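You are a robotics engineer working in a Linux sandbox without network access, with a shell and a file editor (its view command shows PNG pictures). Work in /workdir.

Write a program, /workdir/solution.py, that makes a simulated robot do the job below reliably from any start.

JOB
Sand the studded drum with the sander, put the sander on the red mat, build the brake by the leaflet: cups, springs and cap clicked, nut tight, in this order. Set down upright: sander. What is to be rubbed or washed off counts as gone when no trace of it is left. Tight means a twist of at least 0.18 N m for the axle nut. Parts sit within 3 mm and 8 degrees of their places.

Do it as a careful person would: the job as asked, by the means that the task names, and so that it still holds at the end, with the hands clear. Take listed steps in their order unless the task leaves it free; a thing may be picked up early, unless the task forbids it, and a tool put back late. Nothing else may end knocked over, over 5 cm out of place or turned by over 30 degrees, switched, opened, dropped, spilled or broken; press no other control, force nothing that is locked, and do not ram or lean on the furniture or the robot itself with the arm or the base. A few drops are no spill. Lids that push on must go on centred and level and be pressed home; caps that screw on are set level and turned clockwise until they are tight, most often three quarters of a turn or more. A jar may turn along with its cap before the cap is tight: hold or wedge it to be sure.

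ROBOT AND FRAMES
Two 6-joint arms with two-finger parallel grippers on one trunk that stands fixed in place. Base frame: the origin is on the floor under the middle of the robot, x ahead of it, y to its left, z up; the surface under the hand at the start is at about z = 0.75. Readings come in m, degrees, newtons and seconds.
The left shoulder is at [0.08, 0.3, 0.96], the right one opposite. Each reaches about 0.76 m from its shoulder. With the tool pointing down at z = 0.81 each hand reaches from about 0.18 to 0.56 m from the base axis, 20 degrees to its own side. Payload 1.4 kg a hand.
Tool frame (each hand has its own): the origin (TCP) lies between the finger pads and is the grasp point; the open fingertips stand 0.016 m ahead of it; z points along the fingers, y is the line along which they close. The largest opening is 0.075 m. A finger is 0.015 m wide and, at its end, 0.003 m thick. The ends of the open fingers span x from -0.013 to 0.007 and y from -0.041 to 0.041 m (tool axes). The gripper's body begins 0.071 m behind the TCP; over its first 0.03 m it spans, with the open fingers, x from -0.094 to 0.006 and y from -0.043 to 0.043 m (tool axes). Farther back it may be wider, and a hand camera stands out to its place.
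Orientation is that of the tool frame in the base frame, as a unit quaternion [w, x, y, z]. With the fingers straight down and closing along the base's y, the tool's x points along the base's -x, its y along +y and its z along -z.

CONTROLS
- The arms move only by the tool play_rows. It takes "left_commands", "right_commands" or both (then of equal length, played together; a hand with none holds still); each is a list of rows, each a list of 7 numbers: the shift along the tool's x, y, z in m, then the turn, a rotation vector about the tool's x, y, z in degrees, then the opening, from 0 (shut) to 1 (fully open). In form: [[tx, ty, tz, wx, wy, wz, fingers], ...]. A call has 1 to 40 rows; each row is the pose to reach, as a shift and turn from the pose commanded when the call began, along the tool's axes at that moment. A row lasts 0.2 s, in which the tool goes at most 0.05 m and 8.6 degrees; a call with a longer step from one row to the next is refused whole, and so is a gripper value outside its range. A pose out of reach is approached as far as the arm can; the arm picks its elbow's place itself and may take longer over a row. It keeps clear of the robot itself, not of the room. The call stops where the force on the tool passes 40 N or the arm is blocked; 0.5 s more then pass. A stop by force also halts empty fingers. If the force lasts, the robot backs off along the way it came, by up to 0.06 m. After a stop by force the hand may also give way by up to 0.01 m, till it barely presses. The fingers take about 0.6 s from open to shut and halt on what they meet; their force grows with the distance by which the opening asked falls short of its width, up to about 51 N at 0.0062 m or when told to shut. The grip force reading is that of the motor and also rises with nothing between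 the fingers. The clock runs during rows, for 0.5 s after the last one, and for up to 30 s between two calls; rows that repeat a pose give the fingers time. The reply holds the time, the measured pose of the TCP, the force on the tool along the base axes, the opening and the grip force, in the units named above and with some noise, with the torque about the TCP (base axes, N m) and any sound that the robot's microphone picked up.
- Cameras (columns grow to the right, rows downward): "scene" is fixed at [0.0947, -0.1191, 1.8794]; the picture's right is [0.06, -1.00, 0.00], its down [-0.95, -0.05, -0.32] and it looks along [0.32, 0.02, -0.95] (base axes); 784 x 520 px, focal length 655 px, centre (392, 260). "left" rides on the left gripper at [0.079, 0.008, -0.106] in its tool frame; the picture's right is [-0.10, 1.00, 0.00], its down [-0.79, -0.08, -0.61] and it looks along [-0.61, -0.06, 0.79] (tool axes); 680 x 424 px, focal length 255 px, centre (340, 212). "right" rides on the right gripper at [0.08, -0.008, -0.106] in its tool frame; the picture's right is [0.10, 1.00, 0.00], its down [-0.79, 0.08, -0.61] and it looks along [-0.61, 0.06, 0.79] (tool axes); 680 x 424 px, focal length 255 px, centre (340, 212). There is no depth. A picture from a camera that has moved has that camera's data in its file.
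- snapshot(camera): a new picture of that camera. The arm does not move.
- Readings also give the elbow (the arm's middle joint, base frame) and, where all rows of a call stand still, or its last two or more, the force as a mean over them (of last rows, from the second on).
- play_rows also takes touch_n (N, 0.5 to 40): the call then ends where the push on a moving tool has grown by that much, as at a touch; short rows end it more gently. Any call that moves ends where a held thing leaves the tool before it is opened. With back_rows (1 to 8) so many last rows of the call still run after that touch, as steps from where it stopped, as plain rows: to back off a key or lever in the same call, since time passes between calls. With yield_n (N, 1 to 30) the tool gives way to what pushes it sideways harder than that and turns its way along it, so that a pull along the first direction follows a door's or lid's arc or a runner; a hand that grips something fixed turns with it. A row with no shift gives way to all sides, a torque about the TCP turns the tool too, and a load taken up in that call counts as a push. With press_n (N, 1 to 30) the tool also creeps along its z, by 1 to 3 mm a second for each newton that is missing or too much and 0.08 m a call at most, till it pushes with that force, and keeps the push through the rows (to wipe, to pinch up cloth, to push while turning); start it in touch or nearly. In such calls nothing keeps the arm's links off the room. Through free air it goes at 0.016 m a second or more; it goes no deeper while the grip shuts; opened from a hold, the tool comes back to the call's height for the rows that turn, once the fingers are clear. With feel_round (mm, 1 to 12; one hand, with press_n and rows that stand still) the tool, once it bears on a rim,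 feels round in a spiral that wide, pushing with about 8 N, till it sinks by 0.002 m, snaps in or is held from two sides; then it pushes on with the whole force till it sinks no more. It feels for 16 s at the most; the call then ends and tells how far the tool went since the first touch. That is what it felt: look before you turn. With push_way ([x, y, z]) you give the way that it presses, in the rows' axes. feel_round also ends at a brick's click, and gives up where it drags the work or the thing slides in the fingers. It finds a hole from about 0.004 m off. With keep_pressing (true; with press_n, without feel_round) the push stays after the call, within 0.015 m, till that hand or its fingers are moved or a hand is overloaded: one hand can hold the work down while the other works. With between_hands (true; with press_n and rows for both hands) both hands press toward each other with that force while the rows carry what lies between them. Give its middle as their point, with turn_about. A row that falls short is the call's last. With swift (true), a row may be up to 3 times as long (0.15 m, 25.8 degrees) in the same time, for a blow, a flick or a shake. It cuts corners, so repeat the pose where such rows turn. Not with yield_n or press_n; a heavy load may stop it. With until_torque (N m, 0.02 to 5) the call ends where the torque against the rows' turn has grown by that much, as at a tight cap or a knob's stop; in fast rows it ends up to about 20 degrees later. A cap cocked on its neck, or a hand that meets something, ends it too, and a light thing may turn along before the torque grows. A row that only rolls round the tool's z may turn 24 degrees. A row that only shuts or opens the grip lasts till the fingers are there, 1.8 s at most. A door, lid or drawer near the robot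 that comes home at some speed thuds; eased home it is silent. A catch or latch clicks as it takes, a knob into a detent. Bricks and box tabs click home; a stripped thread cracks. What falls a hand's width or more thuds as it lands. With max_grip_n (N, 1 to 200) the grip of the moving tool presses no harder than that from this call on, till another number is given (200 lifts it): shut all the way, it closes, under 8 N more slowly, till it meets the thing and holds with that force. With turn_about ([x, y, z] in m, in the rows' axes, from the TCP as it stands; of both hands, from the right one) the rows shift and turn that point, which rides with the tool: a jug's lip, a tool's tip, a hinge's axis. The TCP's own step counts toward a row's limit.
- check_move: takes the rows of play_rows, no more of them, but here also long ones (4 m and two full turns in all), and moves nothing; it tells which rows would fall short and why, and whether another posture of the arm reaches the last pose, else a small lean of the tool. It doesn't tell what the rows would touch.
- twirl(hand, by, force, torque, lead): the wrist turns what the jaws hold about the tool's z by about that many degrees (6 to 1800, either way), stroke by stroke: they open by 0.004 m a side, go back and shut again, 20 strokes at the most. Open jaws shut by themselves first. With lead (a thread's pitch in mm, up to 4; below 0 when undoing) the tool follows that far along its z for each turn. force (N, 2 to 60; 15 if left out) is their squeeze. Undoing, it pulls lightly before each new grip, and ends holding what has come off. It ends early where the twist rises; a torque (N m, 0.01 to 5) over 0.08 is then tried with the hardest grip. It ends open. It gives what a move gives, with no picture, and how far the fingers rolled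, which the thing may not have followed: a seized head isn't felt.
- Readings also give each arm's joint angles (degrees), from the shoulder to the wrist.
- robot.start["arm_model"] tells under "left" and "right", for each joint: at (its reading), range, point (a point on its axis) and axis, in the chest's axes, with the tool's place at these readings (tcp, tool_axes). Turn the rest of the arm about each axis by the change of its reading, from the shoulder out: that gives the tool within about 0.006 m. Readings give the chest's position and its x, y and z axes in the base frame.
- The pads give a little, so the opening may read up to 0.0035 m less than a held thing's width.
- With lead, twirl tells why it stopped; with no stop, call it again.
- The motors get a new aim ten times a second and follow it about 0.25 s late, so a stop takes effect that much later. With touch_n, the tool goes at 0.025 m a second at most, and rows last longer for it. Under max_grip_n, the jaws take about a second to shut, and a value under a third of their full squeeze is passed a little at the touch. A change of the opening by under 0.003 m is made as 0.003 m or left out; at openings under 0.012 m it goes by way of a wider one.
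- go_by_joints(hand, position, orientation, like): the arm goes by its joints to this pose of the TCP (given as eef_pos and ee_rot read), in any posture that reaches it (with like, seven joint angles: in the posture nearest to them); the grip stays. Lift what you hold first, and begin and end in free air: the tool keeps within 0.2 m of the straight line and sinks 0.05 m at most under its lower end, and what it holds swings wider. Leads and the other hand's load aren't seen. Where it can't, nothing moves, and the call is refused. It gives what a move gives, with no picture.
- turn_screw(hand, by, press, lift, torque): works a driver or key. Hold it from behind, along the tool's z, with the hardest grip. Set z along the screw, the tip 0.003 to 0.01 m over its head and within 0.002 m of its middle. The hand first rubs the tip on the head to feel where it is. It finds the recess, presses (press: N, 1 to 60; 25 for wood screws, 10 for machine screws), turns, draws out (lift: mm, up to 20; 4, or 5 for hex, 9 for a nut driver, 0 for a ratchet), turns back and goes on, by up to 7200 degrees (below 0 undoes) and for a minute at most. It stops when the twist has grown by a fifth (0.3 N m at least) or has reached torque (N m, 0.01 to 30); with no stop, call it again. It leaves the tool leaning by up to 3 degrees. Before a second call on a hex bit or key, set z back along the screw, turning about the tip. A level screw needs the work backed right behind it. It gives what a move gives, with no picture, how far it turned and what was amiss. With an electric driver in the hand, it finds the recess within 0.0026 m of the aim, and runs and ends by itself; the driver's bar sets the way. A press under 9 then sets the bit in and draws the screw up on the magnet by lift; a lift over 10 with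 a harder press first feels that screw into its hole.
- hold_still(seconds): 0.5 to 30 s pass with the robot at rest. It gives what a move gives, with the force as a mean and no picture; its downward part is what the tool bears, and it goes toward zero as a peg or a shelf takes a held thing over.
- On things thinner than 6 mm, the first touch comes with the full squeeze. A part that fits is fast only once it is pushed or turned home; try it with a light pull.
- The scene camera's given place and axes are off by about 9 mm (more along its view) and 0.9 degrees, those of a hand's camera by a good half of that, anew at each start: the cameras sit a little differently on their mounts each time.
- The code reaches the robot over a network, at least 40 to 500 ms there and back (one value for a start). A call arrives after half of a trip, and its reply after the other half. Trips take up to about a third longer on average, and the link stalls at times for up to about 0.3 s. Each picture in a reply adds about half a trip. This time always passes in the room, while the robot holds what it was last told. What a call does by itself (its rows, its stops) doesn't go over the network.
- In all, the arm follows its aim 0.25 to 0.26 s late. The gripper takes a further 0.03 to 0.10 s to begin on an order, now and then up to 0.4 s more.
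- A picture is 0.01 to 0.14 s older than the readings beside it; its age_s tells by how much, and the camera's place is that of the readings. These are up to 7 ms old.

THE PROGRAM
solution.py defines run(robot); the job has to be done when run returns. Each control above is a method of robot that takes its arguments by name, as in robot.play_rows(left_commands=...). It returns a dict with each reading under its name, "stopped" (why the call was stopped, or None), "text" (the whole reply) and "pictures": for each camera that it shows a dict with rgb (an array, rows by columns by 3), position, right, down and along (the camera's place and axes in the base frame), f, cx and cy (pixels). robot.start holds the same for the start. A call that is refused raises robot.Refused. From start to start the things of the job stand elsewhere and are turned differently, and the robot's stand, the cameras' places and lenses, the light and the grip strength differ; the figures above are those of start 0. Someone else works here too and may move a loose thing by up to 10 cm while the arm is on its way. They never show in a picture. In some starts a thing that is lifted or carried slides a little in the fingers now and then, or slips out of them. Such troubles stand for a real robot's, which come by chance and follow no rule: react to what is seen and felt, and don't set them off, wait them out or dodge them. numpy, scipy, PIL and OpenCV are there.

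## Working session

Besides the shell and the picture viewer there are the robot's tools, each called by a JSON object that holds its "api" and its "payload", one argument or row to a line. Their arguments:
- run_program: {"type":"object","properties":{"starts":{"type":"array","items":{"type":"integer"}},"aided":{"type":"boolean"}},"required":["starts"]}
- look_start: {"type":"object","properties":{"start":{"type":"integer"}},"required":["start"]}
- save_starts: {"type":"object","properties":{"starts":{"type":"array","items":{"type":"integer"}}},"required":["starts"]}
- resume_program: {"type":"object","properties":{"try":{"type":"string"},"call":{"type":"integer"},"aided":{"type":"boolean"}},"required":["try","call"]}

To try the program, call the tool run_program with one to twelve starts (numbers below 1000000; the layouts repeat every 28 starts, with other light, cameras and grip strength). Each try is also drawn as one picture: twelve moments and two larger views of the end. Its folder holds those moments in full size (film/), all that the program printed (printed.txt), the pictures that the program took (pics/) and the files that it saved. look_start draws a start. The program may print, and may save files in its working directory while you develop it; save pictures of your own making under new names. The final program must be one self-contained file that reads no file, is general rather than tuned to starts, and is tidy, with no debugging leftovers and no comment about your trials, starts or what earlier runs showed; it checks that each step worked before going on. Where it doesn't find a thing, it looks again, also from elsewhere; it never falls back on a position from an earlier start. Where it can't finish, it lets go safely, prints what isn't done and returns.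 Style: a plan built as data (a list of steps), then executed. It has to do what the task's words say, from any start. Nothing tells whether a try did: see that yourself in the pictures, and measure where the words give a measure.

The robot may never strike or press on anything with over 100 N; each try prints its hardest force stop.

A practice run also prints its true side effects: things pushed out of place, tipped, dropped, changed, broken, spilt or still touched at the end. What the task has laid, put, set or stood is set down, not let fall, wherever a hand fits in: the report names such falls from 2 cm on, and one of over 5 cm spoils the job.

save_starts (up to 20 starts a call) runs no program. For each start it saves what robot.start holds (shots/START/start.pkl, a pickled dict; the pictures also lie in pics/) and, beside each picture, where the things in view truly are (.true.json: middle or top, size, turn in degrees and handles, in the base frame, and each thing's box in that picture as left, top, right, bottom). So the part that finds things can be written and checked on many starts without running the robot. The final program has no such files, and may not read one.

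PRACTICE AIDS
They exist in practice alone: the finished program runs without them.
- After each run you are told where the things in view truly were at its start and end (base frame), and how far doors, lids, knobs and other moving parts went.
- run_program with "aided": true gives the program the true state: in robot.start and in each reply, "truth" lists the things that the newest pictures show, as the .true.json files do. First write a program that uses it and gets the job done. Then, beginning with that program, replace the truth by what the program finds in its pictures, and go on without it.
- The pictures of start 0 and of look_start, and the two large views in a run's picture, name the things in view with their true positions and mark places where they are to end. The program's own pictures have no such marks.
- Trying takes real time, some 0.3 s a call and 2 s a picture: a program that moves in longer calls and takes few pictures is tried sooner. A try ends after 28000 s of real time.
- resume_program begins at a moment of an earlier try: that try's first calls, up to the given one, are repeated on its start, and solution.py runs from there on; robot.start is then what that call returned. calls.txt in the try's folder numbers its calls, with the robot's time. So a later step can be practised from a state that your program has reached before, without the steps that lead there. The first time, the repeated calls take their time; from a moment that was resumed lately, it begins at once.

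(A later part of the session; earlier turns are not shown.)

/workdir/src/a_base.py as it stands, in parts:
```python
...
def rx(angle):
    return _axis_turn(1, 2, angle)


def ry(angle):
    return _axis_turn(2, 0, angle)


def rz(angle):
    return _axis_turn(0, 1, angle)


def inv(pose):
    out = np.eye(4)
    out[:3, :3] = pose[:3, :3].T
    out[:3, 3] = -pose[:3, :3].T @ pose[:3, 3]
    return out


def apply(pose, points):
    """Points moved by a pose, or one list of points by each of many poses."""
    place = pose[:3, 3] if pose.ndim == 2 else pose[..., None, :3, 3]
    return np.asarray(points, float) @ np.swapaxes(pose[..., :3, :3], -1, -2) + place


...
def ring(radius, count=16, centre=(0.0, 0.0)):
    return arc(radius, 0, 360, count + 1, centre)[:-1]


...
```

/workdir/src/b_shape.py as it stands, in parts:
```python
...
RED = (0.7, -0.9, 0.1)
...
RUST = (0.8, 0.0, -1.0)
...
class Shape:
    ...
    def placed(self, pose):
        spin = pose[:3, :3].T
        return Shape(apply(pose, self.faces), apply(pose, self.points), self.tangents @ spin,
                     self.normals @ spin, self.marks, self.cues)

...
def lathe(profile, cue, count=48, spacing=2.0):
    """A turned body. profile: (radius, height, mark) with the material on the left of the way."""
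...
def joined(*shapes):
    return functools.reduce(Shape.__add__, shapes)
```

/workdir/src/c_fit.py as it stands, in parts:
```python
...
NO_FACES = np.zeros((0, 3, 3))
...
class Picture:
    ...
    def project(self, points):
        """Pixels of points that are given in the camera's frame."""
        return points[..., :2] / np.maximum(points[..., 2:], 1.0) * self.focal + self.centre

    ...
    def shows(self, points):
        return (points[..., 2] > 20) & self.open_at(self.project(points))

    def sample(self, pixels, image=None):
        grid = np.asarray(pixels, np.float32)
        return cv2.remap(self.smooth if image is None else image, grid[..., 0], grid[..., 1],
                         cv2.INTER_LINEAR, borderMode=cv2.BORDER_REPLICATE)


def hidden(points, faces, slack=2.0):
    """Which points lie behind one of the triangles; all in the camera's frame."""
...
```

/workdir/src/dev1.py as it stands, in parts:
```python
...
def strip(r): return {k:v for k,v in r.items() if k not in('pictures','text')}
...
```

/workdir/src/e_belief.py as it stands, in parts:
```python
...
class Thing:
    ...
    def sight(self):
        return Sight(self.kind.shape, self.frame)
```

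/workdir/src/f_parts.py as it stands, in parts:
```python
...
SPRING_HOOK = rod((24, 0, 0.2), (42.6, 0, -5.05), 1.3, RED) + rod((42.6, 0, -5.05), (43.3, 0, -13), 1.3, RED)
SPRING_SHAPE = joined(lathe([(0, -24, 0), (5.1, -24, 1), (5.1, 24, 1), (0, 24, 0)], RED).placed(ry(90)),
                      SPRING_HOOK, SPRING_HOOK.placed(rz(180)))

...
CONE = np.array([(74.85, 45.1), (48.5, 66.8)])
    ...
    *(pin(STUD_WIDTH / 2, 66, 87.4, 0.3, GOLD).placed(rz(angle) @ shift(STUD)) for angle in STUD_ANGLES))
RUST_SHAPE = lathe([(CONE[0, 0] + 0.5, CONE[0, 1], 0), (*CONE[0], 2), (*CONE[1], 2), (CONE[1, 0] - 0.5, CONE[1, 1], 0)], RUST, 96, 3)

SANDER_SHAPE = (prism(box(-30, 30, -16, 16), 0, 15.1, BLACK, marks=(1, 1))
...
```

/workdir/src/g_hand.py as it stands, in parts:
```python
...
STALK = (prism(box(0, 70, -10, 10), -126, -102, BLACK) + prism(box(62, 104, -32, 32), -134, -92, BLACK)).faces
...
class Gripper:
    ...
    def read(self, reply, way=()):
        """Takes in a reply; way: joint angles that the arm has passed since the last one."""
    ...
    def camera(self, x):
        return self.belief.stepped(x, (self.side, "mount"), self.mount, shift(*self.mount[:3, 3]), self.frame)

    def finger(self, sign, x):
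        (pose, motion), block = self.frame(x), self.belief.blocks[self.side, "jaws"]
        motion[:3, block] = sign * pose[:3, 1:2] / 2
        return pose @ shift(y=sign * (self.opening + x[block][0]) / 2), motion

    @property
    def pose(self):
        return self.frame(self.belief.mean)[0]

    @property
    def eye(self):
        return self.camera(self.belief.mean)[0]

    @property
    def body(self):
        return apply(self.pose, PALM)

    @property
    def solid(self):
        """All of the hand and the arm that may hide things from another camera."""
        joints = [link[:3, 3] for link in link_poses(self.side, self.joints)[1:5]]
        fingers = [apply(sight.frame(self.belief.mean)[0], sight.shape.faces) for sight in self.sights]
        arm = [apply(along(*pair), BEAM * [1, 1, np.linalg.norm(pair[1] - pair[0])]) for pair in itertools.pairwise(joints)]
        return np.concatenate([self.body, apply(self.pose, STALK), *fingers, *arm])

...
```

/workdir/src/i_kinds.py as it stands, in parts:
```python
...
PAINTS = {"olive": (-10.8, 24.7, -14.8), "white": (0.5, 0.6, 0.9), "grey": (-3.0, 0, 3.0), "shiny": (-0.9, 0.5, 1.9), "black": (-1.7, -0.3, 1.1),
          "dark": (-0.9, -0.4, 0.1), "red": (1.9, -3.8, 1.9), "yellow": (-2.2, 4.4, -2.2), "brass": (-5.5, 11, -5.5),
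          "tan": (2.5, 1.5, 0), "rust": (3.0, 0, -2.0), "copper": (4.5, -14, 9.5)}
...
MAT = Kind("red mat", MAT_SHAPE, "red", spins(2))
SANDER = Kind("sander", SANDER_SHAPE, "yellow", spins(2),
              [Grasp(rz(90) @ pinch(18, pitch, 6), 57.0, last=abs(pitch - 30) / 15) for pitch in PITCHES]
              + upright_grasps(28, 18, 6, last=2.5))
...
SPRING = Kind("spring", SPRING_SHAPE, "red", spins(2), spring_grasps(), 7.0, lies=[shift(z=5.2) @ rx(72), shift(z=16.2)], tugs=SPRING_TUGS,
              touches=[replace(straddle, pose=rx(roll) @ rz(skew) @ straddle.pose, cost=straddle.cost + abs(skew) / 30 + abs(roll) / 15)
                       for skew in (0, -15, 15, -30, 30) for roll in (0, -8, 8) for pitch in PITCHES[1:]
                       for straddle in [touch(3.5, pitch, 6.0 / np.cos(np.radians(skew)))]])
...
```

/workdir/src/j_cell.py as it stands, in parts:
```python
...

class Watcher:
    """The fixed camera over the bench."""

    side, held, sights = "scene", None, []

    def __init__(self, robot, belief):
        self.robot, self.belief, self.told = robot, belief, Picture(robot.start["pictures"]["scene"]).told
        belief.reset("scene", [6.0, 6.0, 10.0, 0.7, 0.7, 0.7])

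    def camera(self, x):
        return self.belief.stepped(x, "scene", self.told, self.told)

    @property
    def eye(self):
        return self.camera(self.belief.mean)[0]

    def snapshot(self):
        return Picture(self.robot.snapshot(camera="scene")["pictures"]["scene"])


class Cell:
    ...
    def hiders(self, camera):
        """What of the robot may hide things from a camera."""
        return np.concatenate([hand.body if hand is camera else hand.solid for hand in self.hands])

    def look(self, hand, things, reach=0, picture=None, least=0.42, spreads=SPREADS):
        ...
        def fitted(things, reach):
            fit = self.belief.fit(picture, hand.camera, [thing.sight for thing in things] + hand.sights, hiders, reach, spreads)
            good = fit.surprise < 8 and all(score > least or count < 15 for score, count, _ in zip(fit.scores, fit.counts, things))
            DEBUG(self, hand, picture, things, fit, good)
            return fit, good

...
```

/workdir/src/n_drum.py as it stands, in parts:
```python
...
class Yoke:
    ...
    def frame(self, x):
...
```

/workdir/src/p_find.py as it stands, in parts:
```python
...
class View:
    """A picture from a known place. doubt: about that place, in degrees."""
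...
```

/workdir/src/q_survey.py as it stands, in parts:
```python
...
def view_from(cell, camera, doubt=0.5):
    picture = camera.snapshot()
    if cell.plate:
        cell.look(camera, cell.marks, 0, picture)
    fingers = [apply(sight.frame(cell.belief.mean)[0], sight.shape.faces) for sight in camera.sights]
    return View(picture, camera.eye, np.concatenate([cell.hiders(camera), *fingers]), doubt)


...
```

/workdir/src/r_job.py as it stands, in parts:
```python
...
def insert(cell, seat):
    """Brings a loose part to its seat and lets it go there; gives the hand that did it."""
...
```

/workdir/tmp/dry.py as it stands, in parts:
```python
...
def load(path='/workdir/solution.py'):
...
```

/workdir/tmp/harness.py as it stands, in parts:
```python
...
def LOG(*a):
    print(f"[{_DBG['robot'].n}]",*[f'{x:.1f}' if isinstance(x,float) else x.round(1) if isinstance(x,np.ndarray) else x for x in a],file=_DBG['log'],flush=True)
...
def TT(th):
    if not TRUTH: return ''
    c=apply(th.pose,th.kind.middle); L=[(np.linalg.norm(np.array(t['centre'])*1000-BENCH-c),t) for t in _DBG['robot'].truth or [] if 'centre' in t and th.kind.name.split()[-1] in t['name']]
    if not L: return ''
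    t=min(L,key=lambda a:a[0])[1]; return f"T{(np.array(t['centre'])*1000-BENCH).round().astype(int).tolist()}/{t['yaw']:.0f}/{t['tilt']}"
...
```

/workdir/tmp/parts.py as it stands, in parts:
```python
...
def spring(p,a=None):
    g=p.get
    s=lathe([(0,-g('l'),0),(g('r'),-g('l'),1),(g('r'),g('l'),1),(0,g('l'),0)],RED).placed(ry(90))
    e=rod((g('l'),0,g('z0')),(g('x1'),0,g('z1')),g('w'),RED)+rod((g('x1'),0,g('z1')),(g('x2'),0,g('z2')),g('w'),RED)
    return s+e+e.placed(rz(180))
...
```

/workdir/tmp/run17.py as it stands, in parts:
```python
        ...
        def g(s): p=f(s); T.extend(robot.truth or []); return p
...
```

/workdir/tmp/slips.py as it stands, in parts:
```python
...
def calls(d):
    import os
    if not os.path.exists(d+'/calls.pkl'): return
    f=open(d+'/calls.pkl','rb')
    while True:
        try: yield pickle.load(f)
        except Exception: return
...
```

```bash
cd /workdir; tmp/e <<'E'
sub('g_hand','''    @property
    def solid(self):''','''    @property
    def fingers(self):
        return np.concatenate([apply(sight.frame(self.belief.mean)[0], sight.shape.faces) for sight in self.sights])

    @property
    def solid(self):''')
sub('g_hand','''        fingers = [apply(sight.frame(self.belief.mean)[0], sight.shape.faces) for sight in self.sights]
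        arm =''','''        arm =''')
sub('g_hand','apply(self.pose, STALK), *fingers, *arm])','apply(self.pose, STALK), self.fingers, *arm])')
sub('q_survey','''    fingers = [apply(sight.frame(cell.belief.mean)[0], sight.shape.faces) for sight in camera.sights]
    return View(picture, camera.eye, np.concatenate([cell.hiders(camera), *fingers]), doubt)''','''    return View(picture, camera.eye, np.r_[cell.hiders(camera), camera.fingers], doubt)''')
sub('j_cell','''side, held, sights = "scene", None, []''','''side, held, sights, fingers = "scene", None, [], NO_FACES''')
sub('j_cell','''class Watcher:''','''def unroll(spring, picture, eye, pose, hiders):
    """A coil looks the same however it is rolled: rolls a spring to where its hooks show, and tells whether it did."""
    rolls = np.arange(-180, 180, 6)
    points = apply(inv(eye) @ pose @ rx(rolls), HOOK_LINE).reshape(-1, 3)
    redness = np.log(picture.smooth + 8) @ np.float32(PAINTS["red"])
    on, beside = (picture.sample(picture.project(points[:, None] + np.c_[ring(radius), np.zeros(16)]), redness)
                  for radius in (1.1, 4.5))
    ridges = (np.percentile(on, 85, axis=1) - np.percentile(beside, 65, axis=1)) * 2
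    shown = (picture.shows(points) & ~hidden(points, apply(inv(eye), hiders))
             & ~hidden(3 * points, apply(inv(eye) @ pose, SPRING_COIL.faces)))
    scores = np.where(shown, ridges.clip(0, 1) - 0.3, 0).reshape(len(rolls), -1).sum(1)
    scores = ndimage.uniform_filter1d(scores, 3, mode="wrap")
    LOG("roll", rolls[scores.argmax()], scores.max(), scores[np.abs(rolls) < 20].max(), TT(spring))
    if scores.max() < max(scores[np.abs(rolls) < 20].max(), 0) + 1.0:
        return False
    spring.base = spring.base @ rx(rolls[scores.argmax()])
    return True


class Watcher:''')
sub('j_cell','''            fit = self.belief.fit(picture, hand.camera, [thing.sight for thing in things] + hand.sights, hiders, reach, spreads)
''','''            sights = [thing.sight for thing in things] + hand.sights
            fit = self.belief.fit(picture, hand.camera, sights, hiders, reach, spreads)
            if any(unroll(thing, picture, hand.camera(fit.mean)[0], thing.frame(fit.mean)[0], np.r_[hiders, hand.fingers])
                   for thing in things if thing.kind is SPRING):
                fit = self.belief.fit(picture, hand.camera, sights, hiders, reach, spreads)
''')
sub('f_parts','''SPRING_SHAPE = joined(lathe([(0, -24, 0), (5.1, -24, 1), (5.1, 24, 1), (0, 24, 0)], RED).placed(ry(90)),
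                      SPRING_HOOK, SPRING_HOOK.placed(rz(180)))''','''SPRING_COIL = lathe([(0, -24, 0), (5.1, -24, 1), (5.1, 24, 1), (0, 24, 0)], RED).placed(ry(90))
SPRING_SHAPE = joined(SPRING_COIL, SPRING_HOOK, SPRING_HOOK.placed(rz(180)))
HOOK_LINE = np.array([(s * 43, 0, z) for s in (1, -1) for z in np.linspace(-5.5, -12, 5)])''')
sub('f_parts','''RUST_SHAPE = lathe([(CONE[0, 0] + 0.5, CONE[0, 1], 0), (*CONE[0], 2), (*CONE[1], 2), (CONE[1, 0] - 0.5, CONE[1, 1], 0)], RUST, 96, 3)
''','')
E
grep -n "RUST" src/[a-z]_*.py | cut -c1-120; cat src/n_drum.py
```

```text
src/b_shape.py:15:RUST = (0.8, 0.0, -1.0)
src/f_parts.py:55:RUST_SHAPE = lathe([(CONE[0, 0] + 0.5, CONE[0, 1], 0), (*CONE[0], 2), (*CONE[1], 2), (CONE[1, 0] - 0.5
src/m_sand.py:14:RUSTY = 0.27
src/m_sand.py:103:            return angles[np.ma.median(tints, 1) > RUSTY]


# ---------------------------------------------------------------------------------------------
# The drum is too heavy for one hand. It is slid to where both reach it and carried by two studs.
# ---------------------------------------------------------------------------------------------

STUD_GRASPS = np.array([rz(45) @ shift(STUD) @ rz(180 + skew) @ pinch(68.5, pitch, 12)
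                        for skew in (0, -10, 10, -20, 20) for pitch in (42, 48, 54, 61, 66)])
STUD_COSTS = np.repeat([0, 0.05, 0.05, 0.2, 0.2], 5)
BOTH_GRASPS = spins(2)[:, None] @ STUD_GRASPS
CARRY_HEIGHT, DRUM_RADIUS, BORE_FOOT, STUD_GRIP = SPINDLE_TOP + 16, 94.0, 41.0, 76.0
MOVABLE = (NUT, BEARING, CAP)
PAYLOAD, TRIM_RANGE = 13.7, np.array([10, 10, 0, 4, 4, 0])


def carry_plan(cell, drum, places, costs):
    """The best of some places to lift the drum from, with each hand's grasp and the pose to seat it in."""
    rooms = [cell.room(hand, [drum]) for hand in cell.hands]
    seats = cell.plate.pose @ shift(z=DRUM_FOOT) @ spins(36)

    def strains(poses):
        high = poses.copy()
        high[:, 2, 3] = CARRY_HEIGHT
        return np.stack([strain(room.joints(np.stack([poses, high])[:, :, None] @ grasps)).max(0) + STUD_COSTS
                         for room, grasps in zip(rooms, BOTH_GRASPS)], 1)

    picks, ends = strains(places), strains(seats)
    bounds, checked = costs + picks.min(2).sum(1), np.zeros(len(places), bool)
    while bounds.min() < np.inf:
        k = bounds.argmin()
        for room, grasps, own in zip(rooms, BOTH_GRASPS, picks[k]) if not checked[k] else ():
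            tools = places[k] @ grasps
            gaps = np.minimum(room.free(tools, 20), room.free(backed(tools, 45), 20))
            own += np.where(gaps > 6, np.clip(1 - gaps / 20, 0, 1), np.inf)
        both = picks[k] + ends
        turned = np.abs(wrap(angle_of(*seats[:, :2, 0].T) - heading(places[k, :3, 0]))) / 200
        totals = both.min(2).sum(1) + turned
        if checked[k]:
            LOG("carry plan", bounds[k], apply(inv(cell.plate.pose), places[k, :3, 3]), heading(places[k, :3, 0]), both[totals.argmin()].argmin(1), totals.argmin() * 10)
            return places[k], BOTH_GRASPS[[0, 1], both[totals.argmin()].argmin(1)], seats[totals.argmin()]
        bounds[k], checked[k] = costs[k] + totals.min(), True
    return None


def path_gaps(drum, goals, points):
    """How near some points come to the drum on its straight way to each of some spots."""
    ways, points = goals - drum.pose[:2, 3], points - drum.pose[:2, 3]
    shares = np.clip(ways @ points.T / np.maximum(np.square(ways).sum(1, keepdims=True), 1), 0, 1)
    return np.linalg.norm(points - shares[..., None] * ways[:, None], axis=2).min(1) - DRUM_RADIUS


def in_the_way(cell, drum, goals):
    return {thing: path_gaps(drum, goals, apply(thing.pose, thing.kind.points[::len(thing.kind.points) // 400 + 1])[:, :2])
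            for thing in cell.things if thing is not drum and not thing.holder}


def lifting_place(cell, drum):
    """Where to slide the drum to; small things that lie in the way count against a spot."""
    spots = apply(cell.plate.pose, np.mgrid[-170:41:15, -260:-99:15, 0:1].reshape(3, -1).T)[:, :2]
    costs = np.linalg.norm(spots - drum.pose[:2, 3], axis=1) / 400
    for thing, gaps in in_the_way(cell, drum, spots).items():
        costs += np.where(gaps > min(10, gaps.max() - 2), np.clip(1 - gaps / 25, 0, 1) / 2, 1.5 if thing.kind in MOVABLE else np.inf)
    spots, costs = spots[costs < np.inf], costs[costs < np.inf]
    turns = np.arange(-45, 315, 10)
    places = np.array([shift(*spot) @ rz(heading(drum.pose[:3, 0]) + turns) for spot in spots]).reshape(-1, 4, 4)
    plan = carry_plan(cell, drum, places, np.add.outer(costs, np.abs(wrap(turns, 90)) / 90).ravel())
    if plan is None:
        raise Failed("there is no place where both hands can lift the drum")
    return plan[0] @ rz(-90 * round(heading((inv(drum.pose) @ plan[0])[:3, 0]) / 90))


def slide_drum(cell, drum, goal):
    """Draws the drum along the bench by its hub."""
    pairs = [(hand, grasp) for hand in cell.hands for grasp in DRUM.grasps]
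    holds = Holds({hand: cell.room(hand, [drum]) for hand in cell.hands}, pairs, np.stack([drum.pose, goal])[:, None] @ DRUM.turns,
                  DRUM.spare, [grasp.cost for _, grasp in pairs])
    for turned, pair in zip(*np.unravel_index(holds.costs.sum(0).argsort(None)[:80], holds.costs.shape[1:])):
        hand, grasp = pairs[pair]
        if holds.costs[:, turned, pair].sum() < np.inf and holds.rooms[hand].free(holds.places[:, turned] @ grasp.pose, 70).min() > 6:
            break
    else:
        raise Failed("no hand can slide the drum")
    goal = goal @ DRUM.turns[turned]
    grip(cell, drum, Leg(hand, grasp, drum.pose @ DRUM.turns[turned], goal, True))
    force, hand.bears = 6.0, GRIP_POINT
    for _ in range(40):
        before, rest = drum.pose, pose_step(inv(drum.pose) @ goal) * [1, 1, 0, 0, 0, 1]
        distance = np.linalg.norm(rest[:2])
        LOG("slide", force, rest, hand.force, TT(drum))
        if distance < 6 and abs(rest[5]) < 5:
            break
        level = shift(*before[:2, 3]) @ rz(heading(before[:3, 0]))
        hand.push = force * level[:3, :3] @ rest[:3] / max(distance, 8)
        step = step_pose(np.r_[rest[:3] * min(1, 15 / distance), 0, 0, np.clip(rest[5], -10, 10)])
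        if hand.jump(hand.lead([hand.joints_for(tool_for(hand, level @ step))])[0]):
            break
        moved = np.linalg.norm(pose_step(inv(before) @ drum.pose))
        force = min(force + np.clip((8 - moved) / 5, -1, 1), 13)
    hand.push = np.zeros(3)
    hand.jump(hand.joints.copy())
    let_go(hand, DRUM.spare)
    drum.put(shift(*drum.pose[:2, 3]) @ rz(heading(drum.pose[:3, 0])), RESTING)
    cell.back_off(hand, 50)
    if not cell.look(hand, [drum], 16):
        raise Lost(drum)


class Yoke:
    """Both hands as one holder of the drum."""

    def __init__(self, cell, drum):
        self.cell, self.drum, self.hands, self.trim = cell, drum, cell.hands, np.zeros(6)
        self.place, self.holds = drum.pose, [inv(drum.pose) @ hand.pose for hand in cell.hands]

    def frame(self, x):
        poses, motions = zip(*(hand.frame(x) for hand in self.hands))
        points = [apply(pose, GRIP_POINT) for pose in poses]
        moves = [motion[:3].T + np.cross(np.radians(motion[3:].T), point) for motion, point in zip(motions, points)]
        middle, span = (points[0] + points[1]) / 2, points[0] - points[1]
        axis, up = unit(span), unit(np.cross(span, poses[1][:3, 1] - poses[0][:3, 1]))
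        pose = shift(*middle)
        pose[:3, :3] = np.c_[axis, np.cross(up, axis), up]
        spin = (np.degrees(np.cross(span, moves[0] - moves[1])) / (span @ span)
                + np.outer(axis @ (motions[0][3:] + motions[1][3:]), axis) / 2)
        return pose, np.c_[(moves[0] + moves[1]) / 2 - np.cross(np.radians(spin), middle), spin].T

    def step(self, goal, calm=True):
        """The hands, in turn, take the aims that bring the drum to a pose; calm: it is left to come to rest."""
        middle = shift(*apply(goal, [0, 0, STUD_GRIP]))
        command, now = middle @ step_pose(self.trim) @ inv(middle) @ goal, self.drum.pose
        for hand, hold in zip(self.hands, self.holds):
            way, target = hand.joints_for(goal @ hold) - hand.joints_for(now @ hold), hand.joints_for(command @ hold)
            hand.ahead = np.clip(0.4 * hand.ahead + 2 * way, -FRICTION, FRICTION)
            trouble = hand.jump(target + hand.ahead - hand.burden(target) / STIFFNESS)
            self.cell.other(hand).read(hand.reply)
            if trouble or hand.opening < STUD_WIDTH / 2:
                raise Lost(self.drum)
        if calm:
            reply = self.cell.robot.hold_still(seconds=0.5)
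            for hand in self.hands:
                hand.read(reply)
        LOG("y", *[p.round(1) for p in [pose_step(inv(self.cell.plate.pose) @ x) for x in (goal, self.drum.pose)]], *[(round(float(h.weight), 1), h.force.round().astype(int).tolist(), int(h.joints[2])) for h in self.hands], TT(self.drum))

    def learn(self, goal, gain=0.5):
        """Corrects the hands' shares of the weight, and the trim, by how far the drum hangs from a pose."""
        middle, pose = shift(*apply(goal, [0, 0, STUD_GRIP])), self.drum.pose
        miss = pose_step(inv(middle) @ goal @ inv(pose) @ middle)
        self.trim = np.clip(self.trim + gain * miss * [1, 1, 0, 1, 1, 0], -TRIM_RANGE, TRIM_RANGE)
        for hand, hold in zip(self.hands, self.holds):
            low = apply(goal @ hold, GRIP_POINT)[2] - apply(pose @ hold, GRIP_POINT)[2]
            hand.weight = min(hand.weight + np.clip(0.08 * gain * low, -1.5, 1.5), PAYLOAD)

    def go(self, goal, pace=25.0):
        start = self.drum.pose
        count = int(np.ceil(row_count(start, goal, pace)))
        for k in range(1, count + 1):
            pose = between(start, goal, k / count)
            self.step(pose, k == count)
            self.learn(pose, 0.25)

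    def settle(self, goal, tolerance, tries):
        """Tolerances: sideways at the drum's bore, in height, and of its tilt. Tells whether they were met."""
        for attempt in range(tries + 1):
            miss = pose_step(inv(goal @ shift(z=BORE_FOOT)) @ self.drum.pose @ shift(z=BORE_FOOT))
            met = np.less([np.hypot(*miss[:2]), abs(miss[2]), np.hypot(*miss[3:5])], tolerance).all()
            if met or attempt == tries:
                return met
            self.learn(goal)
            self.step(goal)

    def look(self):
        self.drum.loosen([0.3, 0.3, 0.3, 0.3, 0.5, 0.3])
        for camera in *self.hands, self.cell.watcher:
            self.cell.look(camera, [self.drum])

    def bear(self, weights):
        """Takes up the drum's weight, or gives it over to what is under the drum."""
        pose = self.drum.pose
        for weight in weights:
            for hand in self.hands:
                hand.weight, hand.push = weight, np.zeros(3)
            self.step(pose, False)


class Lowering(Insertion):
    """The insertion of the drum, which hangs in the yoke."""

    def at(self, height, aside=(0, 0)):
        return self.cell.plate.pose @ shift(*aside, height) @ self.goal

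    def look(self):
        self.hand.look()

    def hover(self, height, aside, tolerance, tries):
        self.hand.settle(self.at(height, aside), (*tolerance, 1.0), tries)

    def approach(self):
        yoke, top = self.hand, CARRY_HEIGHT - DRUM_FOOT
        yoke.go(shift(z=CARRY_HEIGHT - self.thing.pose[2, 3]) @ self.thing.pose)
        yoke.settle(shift(z=CARRY_HEIGHT - self.thing.pose[2, 3]) @ self.thing.pose, (10, 6, 3), 4)
        yoke.go(self.at(top))
        for height, tolerance in ((top, 5), (top - 42, 3), (self.seat.entry + 18, 1.5)):
            yoke.go(self.at(height))
            self.look()
            self.hover(height, (0, 0), (tolerance, 4), 6)
        return np.eye(2) / 2.5

    def rise(self, height, aside):
        for hand in self.cell.hands:
            hand.push = np.zeros(3)
        self.hand.step(self.at(height, aside))

    def sink(self, aside, force=3.0, step=8.0):
        before = self.off[2]
        for hand in self.cell.hands:
            hand.push = -(force - 2) / 2 * UP
        self.hand.step(self.at(max(before - step, -2), aside))
        return before - self.off[2]

    def withdraw(self):
        """Takes the drum back to where it stood."""
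        yoke = self.hand
        self.rise(self.off[2], self.off[:2])
        for pose in (self.at(CARRY_HEIGHT - DRUM_FOOT), shift(z=CARRY_HEIGHT) @ yoke.place, shift(z=15) @ yoke.place):
            yoke.go(pose)
        yoke.go(shift(z=-2) @ yoke.place, 6)
        yoke.bear((7, 3, 0))


def take_drum(cell, drum, place, grasps):
    drum.base = drum.base @ inv(drum.pose) @ place
    for hand, grasp in zip(cell.hands, grasps):
        cell.travel(hand, backed(drum.pose @ grasp, 45), 40)
        if not cell.look(hand, [drum], 24):
            raise Lost(drum)
        hand.go(backed(drum.pose @ grasp, 30), 12, STUD_WIDTH + 10)
        cell.look(hand, [drum])
        beside = drum.pose @ shift(*4 * unit(apply(grasp, GRIP_POINT)[:2])) @ grasp   # clear of the hub
        hand.settle(backed(beside, 24), GRIP_POINT, (1.5, 3), 4)
        hand.go(beside, 6)
        if hand.settle(drum.pose @ grasp, GRIP_POINT, (1.5, 1.2)) > 4:
            raise Lost(drum)
        hand.play([hand.aim], 0)
        LOG("stud", pose_step(inv(drum.pose @ grasp) @ hand.pose), hand.opening)
        hand.stays, hand.bears = True, GRIP_POINT
        if not -5 < hand.opening - STUD_WIDTH < 3:
            raise Lost(drum)
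    yoke = Yoke(cell, drum)
    cell.hands[0].read(cell.hands[1].reply)
    drum.put(inv(yoke.frame(cell.belief.mean)[0]) @ drum.pose, [1, 1, 1, 0.5, 1, 1], yoke)
    yoke.look()
    return yoke


def leave_drum(cell, drum, pose, holder, sigma):
    """The hands let go of the studs and draw back."""
    hands = [hand for hand in cell.hands if hand.stays]
    for hand in hands:
        hand.weight, hand.push, hand.stays = 0.0, np.zeros(3), False
        hand.jump(hand.joints.copy())
    for hand in hands:
        hand.play([hand.aim], STUD_WIDTH + 10)
    drum.put(pose, sigma, holder)
    for hand in hands:
        cell.back_off(hand, 45)Traceback (most recent call last):
  File "<stdin>", line 3, in <module>
  File "/workdir/tmp/ed.py", line 2, in sub
    f='/workdir/'+f; s=open(f).read(); assert a in s,(f,a); open(f,'w').write(s.replace(a,b))
                       ~~~~^^^
FileNotFoundError: [Errno 2] No such file or directory: '/workdir/g_hand'
```

```bash
cd /workdir; cat > tmp/ed.py <<'E'
def _p(f): return '/workdir/'+(f if '/' in f else 'src/'+f+'.py')
def sub(f,a,b):
    f=_p(f); s=open(f).read()
    if a not in s: print('!! NOT FOUND',f,a[:70]); return
    open(f,'w').write(s.replace(a,b))
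def cut(f,a,b,new):
    f=_p(f); s=open(f).read()
    if a not in s or (b and b not in s[s.index(a):]): print('!! NOT FOUND',f,a[:70]); return
    i=s.index(a); j=s.index(b,i) if b else len(s); open(f,'w').write(s[:i]+new+s[j:])
E
cat tmp/e; tmp/e <<'E'
sub('g_hand','''    @property
    def solid(self):''','''    @property
    def fingers(self):
        return np.concatenate([apply(sight.frame(self.belief.mean)[0], sight.shape.faces) for sight in self.sights])

    @property
    def solid(self):''')
sub('g_hand','''        fingers = [apply(sight.frame(self.belief.mean)[0], sight.shape.faces) for sight in self.sights]
        arm =''','''        arm =''')
sub('g_hand','apply(self.pose, STALK), *fingers, *arm])','apply(self.pose, STALK), self.fingers, *arm])')
sub('q_survey','''    fingers = [apply(sight.frame(cell.belief.mean)[0], sight.shape.faces) for sight in camera.sights]
    return View(picture, camera.eye, np.concatenate([cell.hiders(camera), *fingers]), doubt)''','''    return View(picture, camera.eye, np.r_[cell.hiders(camera), camera.fingers], doubt)''')
sub('j_cell','''side, held, sights = "scene", None, []''','''side, held, sights, fingers = "scene", None, [], NO_FACES''')
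sub('j_cell','''class Watcher:''','''def unroll(spring, picture, eye, pose, hiders):
    """A coil looks the same however it is rolled: rolls a spring to where its hooks show, and tells whether it did."""
    rolls = np.arange(-180, 180, 6)
    points = apply(inv(eye) @ pose @ rx(rolls), HOOK_LINE).reshape(-1, 3)
    redness = np.log(picture.smooth + 8) @ np.float32(PAINTS["red"])
    on, beside = (picture.sample(picture.project(points[:, None] + np.c_[ring(radius), np.zeros(16)]), redness)
                  for radius in (1.1, 4.5))
    ridges = (np.percentile(on, 85, axis=1) - np.percentile(beside, 65, axis=1)) * 2
    shown = (picture.shows(points) & ~hidden(points, apply(inv(eye), hiders))
             & ~hidden(3 * points, apply(inv(eye) @ pose, SPRING_COIL.faces)))
    scores = np.where(shown, ridges.clip(0, 1) - 0.3, 0).reshape(len(rolls), -1).sum(1)
    scores = ndimage.uniform_filter1d(scores, 3, mode="wrap")
    LOG("roll", rolls[scores.argmax()], scores.max(), scores[np.abs(rolls) < 20].max(), TT(spring))
    if scores.max() < max(scores[np.abs(rolls) < 20].max(), 0) + 1.0:
        return False
    spring.base = spring.base @ rx(rolls[scores.argmax()])
    return True


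class Watcher:''')
sub('j_cell','''            fit = self.belief.fit(picture, hand.camera, [thing.sight for thing in things] + hand.sights, hiders, reach, spreads)
''','''            sights = [thing.sight for thing in things] + hand.sights
            fit = self.belief.fit(picture, hand.camera, sights, hiders, reach, spreads)
            if any(unroll(thing, picture, hand.camera(fit.mean)[0], thing.frame(fit.mean)[0], np.r_[hiders, hand.fingers])
                   for thing in things if thing.kind is SPRING):
                fit = self.belief.fit(picture, hand.camera, sights, hiders, reach, spreads)
''')
sub('f_parts','''SPRING_SHAPE = joined(lathe([(0, -24, 0), (5.1, -24, 1), (5.1, 24, 1), (0, 24, 0)], RED).placed(ry(90)),
                      SPRING_HOOK, SPRING_HOOK.placed(rz(180)))''','''SPRING_COIL = lathe([(0, -24, 0), (5.1, -24, 1), (5.1, 24, 1), (0, 24, 0)], RED).placed(ry(90))
SPRING_SHAPE = joined(SPRING_COIL, SPRING_HOOK, SPRING_HOOK.placed(rz(180)))
HOOK_LINE = np.array([(s * 43, 0, z) for s in (1, -1) for z in np.linspace(-5.5, -12, 5)])''')
cut('f_parts','RUST_SHAPE =','\nSANDER_SHAPE','')
sub('b_shape','RUST = (0.8, 0.0, -1.0)\n','')
E
a=$(grep "STEP 12" runs/061_start24/log.txt | sed -E 's/^\[([0-9]+)\].*/\1/'); tmp/lg 061_24 $a 9999 "FAILED|carry|stud|look|END" 130 | head -30;  tmp/lg 061_24 $a 9999 "\] y " 200 | awk 'NR<40 && NR%2==0' | sed -E 's/\(.*\) //' 
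```

```text
#!/bin/bash
cd /workdir; export OMP_NUM_THREADS=1; (echo "import sys; sys.path.insert(0,'/workdir/tmp')"; echo "from ed import *"; cat) | python -
[654] look l plate:0.63/177 spacer:0.66/124 f0.81 s2.6 
[654] carry plan 4.1 [-65 -200 0.2] 46.6 [21 18] 50
[657] look r drum:0.61/413 f0.77 s2.1 
[659] look r drum:0.61/382 f0.80 s1.4 
[692] look r drum:0.63/416 f0.60 s3.9 
[692] carry plan 3.6 [-66.7 -205.3 0.3] 54.8 [22 17] 40
[696] look l drum:0.63/360 f0.82 s2.6 
[698] look l drum:0.57/335 f0.80 s2.8 
[708] stud [-1 0.4 0.1 -0.4 -0.3 -0.3] 9.2
[710] look r drum:0.53/349 f0.53 s2.0 
[712] look r drum:0.52/306 f0.36 s2.2 
[722] stud [-0.9 -0.3 -1.1 -0.1 0.1 -0.1] 9.2
[723] look l drum:0.56/174 f0.64 s3.0 
[724] look r drum:0.49/163 f0.67 s2.5 
[725] look s drum:0.59/196 f0.59 s4.6 
[784] look l drum:0.47/168 f0.67 s3.7 
[785] look r drum:0.45/183 f0.47 s5.3 
[786] look s drum:0.00/0 f0.00 s0.0 
[807] look l drum:0.51/162 f0.71 s5.2 
[808] look r drum:0.49/179 f0.56 s2.7 
[809] look s drum:0.00/0 f0.00 s0.0 
[819] look l drum:0.48/161 f0.69 s3.6 
[820] look r drum:0.49/181 f0.58 s2.5 
[821] look s drum:0.00/0 f0.00 s0.0 
[843] look l drum:0.52/161 f0.71 s4.2 
[844] look r drum:0.50/184 f0.61 s3.4 
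[845] look s drum:0.00/0 f0.00 s0.0 
[921] look l drum:0.50/143 f0.69 s2.8 
[922] look r drum:0.48/193 f0.55 s4.7 
[923] look s drum:0.00/0 f0.00 s0.0 
[729] y [-65.8 -208.1 0.4 -0.8 -0.1 54.7] [-66.5 -209.1 -0.9 -1.2 0.2 54.8] T[479,-135,48]/55/0
[734] y [-66.8 -205.6 25.1 0 -0 54.7] [-68.6 -206.3 13.1 -0.3 0.6 54.6] T[477,-132,61]/55/1
[740] y [-66.8 -205.6 25.1 0 -0 54.7] [-65.9 -206.5 18.3 -0.3 -0.1 55.2] T[480,-133,67]/55/1
[746] y [-66.8 -205.6 25.1 0 -0 54.7] [-66.1 -205.9 19.8 -0.1 -0.2 54.9] T[480,-133,69]/55/1
[750] y [-66.1 -205.9 63.4 -0.1 -0.2 54.9] [-64.1 -204.9 58.5 -0.1 -0.5 55 ] T[482,-132,107]/55/2
[754] y [-66.1 -205.9 107.1 -0.1 -0.2 54.9] [-62.5 -206.1 104.3 -0.2 -0.6 55.1] T[483,-134,153]/55/2
[758] y [-66.1 -205.9 150.7 -0.1 -0.2 54.9] [-64.6 -207.4 148.2 -0.7 -0.2 55.7] T[481,-134,197]/55/1
[763] y [-57.3 -182.6 169.1 -0.1 -0.4 54.8] [-55.4 -184.5 171.3 -0.5 -0.7 56.6] T[490,-111,220]/55/1
[767] y [-42.9 -137 169.9 -0.1 -0.3 51.1] [-40.2 -142.1 172.5 -2.3 0.2 51.3] T[505,-67,221]/49/1
[771] y [-28.6 -91.3 170.7 -0 -0.2 47.4] [-31.4 -89.2 176.8 -0.6 0.1 45.3] T[515,-15,226]/43/1
[775] y [-14.3 -45.7 171.6 -0 -0.1 43.7] [-17.9 -43.3 177.8 -0.9 0.4 39.2] T[528,32,227]/37/1
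[780] y [0 0 172.4 -0 0 40 ] [-4.6 6.1 182.1 0.8 -0.1 35.7] T[541,80,231]/33/2
[789] y [0 0 172.4 -0 -0 40 ] [-1.8 4.8 181.3 0.7 -0 33.3] T[544,77,231]/33/2
[795] y [0 0 172.4 -0 -0 40 ] [0.8 1 180.1 0.7 -0 33.5] T[546,73,229]/33/2
[801] y [0 0 172.4 -0 -0 40 ] [1 -3.9 176.1 -0.5 0.4 32.9] T[547,69,225]/33/1
[806] y [0 -0 130.4 0 -0 40 ] [0.1 -8.9 128.6 -1 1.4 34.2] T[546,66,177]/33/2
[815] y [0 -0 130.4 -0 -0 40 ] [0.5 -1.4 126.8 0.2 0 33 ] T[546,71,176]/34/1
[824] y [0 0 104.7 0 -0 40 ] [-0.5 0.9 107.5 1.1 -0.8 33.3] T[544,74,157]/34/2
[830] y [0 0 104.7 0 -0 40 ] [-3.8 1.7 104.8 0.6 0.3 33.8] T[541,76,154]/34/2
```

```bash
cd /workdir; tmp/lg 061_24 830 9999 "\] y " 200 | awk 'NR<26' | sed -E 's/-0 /0 /g' | cut -c1-175; tmp/lg 061_24 830 9999 "FAILED|END" 200 | head -5; python - <<'E'
import sys; sys.path.insert(0,'tmp')
import pickle
f=open('runs/061_start24/calls.pkl','rb'); k=0
while True:
    try: n,kw,r=pickle.load(f)
    except Exception: break
    if n in('overlay','view','start'): continue
    k+=1
    if k in (840,):
        for t in r.get('truth') or []: print(t['name'],t.get('centre') or t.get('top'),t.get('yaw'),t.get('tilt'))
    if isinstance(r,str): print(k,n,r[:300])
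E
```

```text
[830] y [0 0 104.7 0 0 40 ] [-3.8 1.7 104.8 0.6 0.3 33.8] (10.6,[0,-1,-12],75) (10.8,[-5,-3,-12],76) T[541,76,154]/34/2
[833] y [0 0 104.7 0 0 40 ] [-3.3 2.6 104.8 0.7 0.2 34.1] (10.6,[1,0,-12],75) (10.8,[-6,-2,-12],76) T[542,76,154]/34/2
[836] y [0 0 104.7 0 0 40 ] [-2.7 2.3 104.7 0.3 0.4 34.5] (10.6,[1,0,-12],75) (10.9,[-3,-2,-11],74) T[542,77,154]/34/2
[839] y [0 0 104.7 0 0 40 ] [-2.7 2.5 104.4 0.6 0.3 34.5] (10.6,[1,0,-11],75) (10.9,[-5,-3,-11],75) T[542,77,154]/34/1
[842] y [0 0 91.7 0 0 40 ] [2 0.5 100 -0.3 -0.5 34.3] (10.6,[2,0,-11],76) (10.9,[0,0,-9],75) T[547,76,149]/34/1
[848] y [0 0 90.2 0 0 40 ] [1.3 0 95 -0.1 -0.3 33.1] (10.2,[3,-1,-10],77) (10.5,[-4,-1,-9],75) T[546,75,145]/34/0
[851] y [0 0 90.2 0 0 40 ] [0.7 -0.5 93.8 -0.2 -0.1 33.3] (10,[2,0,-11],77) (10.3,[-3,0,-10],75) T[545,75,143]/34/0
[854] y [0 0 90.2 0 0 40 ] [0.7 -0.3 93.4 0 -0.1 33.1] (9.9,[3,-2,-12],77) (10.2,[-1,1,-8],75) T[545,75,143]/34/0
[857] y [0 0 90.2 0 0 40 ] [0.1 -0.3 92.2 0.1 0 33.2] (9.7,[0,0,-11],77) (10,[-3,-2,-10],76) T[545,75,142]/34/0
[860] y [0 0 84.2 0 0 40 ] [-1.6 -0.2 86.8 0.2 0.3 33.1] (9.7,[2,0,-12],78) (10,[-1,0,-9],76) T[543,75,136]/34/1
[863] y [0 0 78.8 0 0 40 ] [-0.6 -0.8 85.7 -0.1 0.2 33.2] (9.7,[2,1,-7],78) (10,[-2,-1,-6],76) T[544,75,135]/34/1
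[866] y [0.5 1 91.7 0 0 40 ] [-2.3 -0.4 86.4 0.3 0.5 33 ] (9.7,[1,1,-13],77) (10,[-4,-1,-11],76) T[543,75,135]/34/1
[869] y [0.5 1 90.2 0 0 40 ] [-2 -0.3 86.2 0 0.6 32.9] (9.9,[0,-1,-12],77) (10.2,[-5,-2,-12],76) T[543,75,135]/34/1
[872] y [0.5 1 90.2 0 0 40 ] [-2.1 -0.2 86.3 -0.2 0.6 32.9] (10.1,[-1,0,-13],77) (10.3,[-4,-1,-11],76) T[543,75,135]/34/1
[875] y [0.5 1 90.2 0 0 40 ] [-1.6 0.1 86.3 -0.2 0.6 32.9] (10.2,[-2,-1,-14],77) (10.5,[-3,0,-10],76) T[543,75,135]/34/1
[878] y [0.5 1 90.2 0 0 40 ] [-1.4 0.2 86.3 -0.2 0.5 32.8] (10.4,[0,-1,-13],77) (10.6,[-4,-3,-9],76) T[543,75,135]/34/1
[881] y [0.5 1 78.3 0 0 40 ] [2.9 0 85.3 -0.6 -0.3 32.7] (10.4,[4,1,-8],78) (10.6,[-3,-3,-4],77) T[547,75,135]/34/0
[884] y [0.5 1 91.7 0 0 40 ] [2.2 0.9 86 -0.4 -0.1 32.5] (10.4,[-1,-1,-15],78) (10.6,[-6,-3,-10],76) T[547,75,135]/34/0
[887] y [0.5 1 90.2 0 0 40 ] [2.2 0.9 85.8 -0.4 -0.1 32.5] (10.6,[0,-2,-13],78) (10.8,[-4,-3,-10],76) T[547,75,135]/34/0
[890] y [0.5 1 90.2 0 0 40 ] [2.3 0.7 85.9 -0.4 -0.1 32.6] (10.7,[1,0,-13],78) (11,[-3,-2,-8],76) T[547,75,135]/34/0
[893] y [0.5 1 90.2 0 0 40 ] [2.1 1.2 86 -0.3 -0.1 32.3] (10.9,[1,-1,-14],77) (11.1,[-2,0,-8],76) T[547,75,135]/34/0
[896] y [0.5 1 90.2 0 0 40 ] [2 1.3 85.9 -0.2 -0.1 32.4] (11.1,[1,0,-14],78) (11.3,[-2,-2,-10],76) T[547,75,135]/34/0
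[899] y [0.5 1 77.9 0 0 40 ] [1.6 2.2 85.4 0.3 0 32.2] (11.1,[1,1,-8],78) (11.3,[-3,-3,-4],77) T[547,75,135]/35/1
[902] y [0 1 91.7 0 0 40 ] [1.4 2.1 86.1 0.2 0.1 32.5] (11.1,[1,0,-14],77) (11.3,[-4,-3,-11],77) T[547,75,135]/35/1
[905] y [0 1 90.2 0 0 40 ] [1.4 2.1 86.1 0.2 0.1 32.5] (11.3,[1,1,-14],77) (11.4,[-2,-2,-10],77) T[547,75,135]/35/1
[1332] FAILED lower the drum over the shoes the left arm refused a move: it found no way there; nothing moved fit_drum:2748 run:1798 withdraw:2176 go:2109 step:2085 jump:899 call:886
[1339] FAILED lower the drum over the shoes the drum is not where it should be fit_drum:2739 bring_drum_near:2730 slide_drum:2035 grip:1578 close_on:1560
[1391] FAILED lower the drum over the shoes the drum is nowhere to be seen seek:2539
[1393] FAILED lower the drum over the shoes the drum is not where it should be fit_drum:2739 bring_drum_near:2730 slide_drum:2035 grip:1578 close_on:1560
[1445] FAILED lower the drum over the shoes the drum is nowhere to be seen seek:2539
sander [0.355, -0.271, 0.773] -90.0 0
studded drum [0.546, 0.075, 0.902] 34.0 0
red mat [0.36, -0.27, 0.755] -90.0 None
wheel bearing [0.408, 0.183, 0.756] 49.0 0
axle nut [0.384, -0.025, 0.756] -144.0 0
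dust cap [0.639, 0.47, 0.765] 4.0 0
brake leaflet [0.834, 0.068, 0.883] -96.0 0
1326 go_by_joints it found no way there; nothing moved
```

```bash
cd /workdir; grep -E "T \('(spacer|wheel)" runs/061_start24/log.txt | tail -2; grep CHECK runs/061_start24/log.txt; tmp/lg 061_24 856 1330 "\] y " 250 | python -c "
import sys,re
o=[]
for l in sys.stdin:
    v=re.findall(r'\[([^\]]*)\]',l); g=[float(x) for x in v[1].split()]; p=[float(x) for x in v[2].split()]; t=l.split('T')[-1].strip()
    if g[2]<80: o.append(f'{v[0]}:({g[0]},{g[1]})->({p[0]},{p[1]},{p[2]}){t}')
print(*o,sep='\n')"; for r in 059_0 060_1 061_27; do echo $r; tmp/lg $r 1 9999 "\] y " 250 | python -c "
import sys,re
o=[]
for l in sys.stdin:
    v=re.findall(r'\[([^\]]*)\]',l); g=[float(x) for x in v[1].split()]; p=[float(x) for x in v[2].split()]; t=l.split('T')[-1].strip()
    if 60<g[2]<86 and abs(g[1])<20: o.append(f'{v[0]}:({g[0]},{g[1]})->({p[0]},{p[1]},{p[2]}){t}')
print(*o[:8],sep='\n')"; grep -E "T \('(spacer)" runs/${r%_*}_start${r#*_}/log.txt | tail -1; done
```

```text
[650]    T ('spacer', [545, 70, 105], 154.0, 0)
[654]    T ('spacer', [545, 70, 105], 154.0, 0)
[69] CHECK [ 0.1  0.5 -0.2] 2 2 3 2 3 1 3 2 2 2 2 2 1 3 3 3
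863:(0.0,0.0)->(-0.6,-0.8,85.7)[544,75,135]/34/1
881:(0.5,1.0)->(2.9,-0.0,85.3)[547,75,135]/34/0
899:(0.5,1.0)->(1.6,2.2,85.4)[547,75,135]/35/1
917:(0.0,1.0)->(2.6,0.5,84.8)[548,74,135]/35/0
938:(0.0,1.0)->(1.8,2.1,84.8)[548,74,135]/35/1
956:(-0.5,1.0)->(1.5,0.6,84.9)[547,74,135]/35/1
974:(-1.0,1.0)->(-1.5,-0.5,84.7)[545,74,135]/35/0
1094:(0.5,-2.0)->(2.9,-5.0,85.0)[548,69,135]/34/1
1097:(0.5,-2.0)->(3.5,-5.0,84.9)[548,70,135]/34/1
1115:(0.5,-2.0)->(2.7,-0.0,85.5)[548,74,136]/34/2
1151:(0.0,-2.0)->(2.0,0.2,85.8)[547,75,136]/34/2
1154:(0.0,-2.0)->(1.8,-0.3,85.0)[547,74,136]/34/2
1175:(0.0,-2.0)->(0.6,-1.4,86.6)[546,73,137]/34/1
1229:(-1.5,-2.0)->(-0.1,-6.5,83.8)[545,68,134]/34/0
1232:(-1.5,-2.0)->(0.2,-6.4,83.1)[545,68,134]/34/0
1253:(-1.5,-2.0)->(-1.2,-2.2,83.9)[544,72,135]/34/1
059_0
933:(0.0,-0.0)->(-0.7,-1.4,81.5)[544,19,130]/125/1
936:(-0.4,-1.0)->(-0.9,-0.2,74.1)[543,20,122]/125/1
939:(-0.6,-0.3)->(-0.5,-1.8,69.6)[543,19,118]/125/1
[693]    T ('spacer', [545, 20, 105], 131.0, 0)
060_1
1100:(0.0,0.0)->(-1.7,1.1,88.5)[543,70,135]/-137/3
1103:(0.0,0.0)->(-1.2,2.4,86.1)[543,70,133]/-137/3
1106:(0.0,0.0)->(-1.3,2.5,83.2)[543,70,130]/-137/3
1109:(0.0,0.0)->(-1.1,2.6,79.9)[543,71,127]/-137/3
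1112:(-0.5,1.3)->(-0.8,3.3,74.8)[544,71,122]/-137/3
1115:(-0.4,1.6)->(-0.7,3.2,68.6)[544,71,115]/-137/3
[750]    T ('spacer', [545, 70, 105], 171.0, 0)
061_27
741:(-0.0,0.0)->(-2.7,-1.7,86.4)[593,119,135]/-42/0
744:(-0.0,0.0)->(-1.1,-0.3,82.4)[594,120,131]/-42/0
747:(-0.5,-0.1)->(-0.5,0.2,75.9)[595,121,125]/-42/0
750:(-0.2,0.2)->(-0.4,0.7,69.1)[595,121,118]/-42/0
[568]    T ('spacer', [595, 120, 105], 53.0, 0)
```

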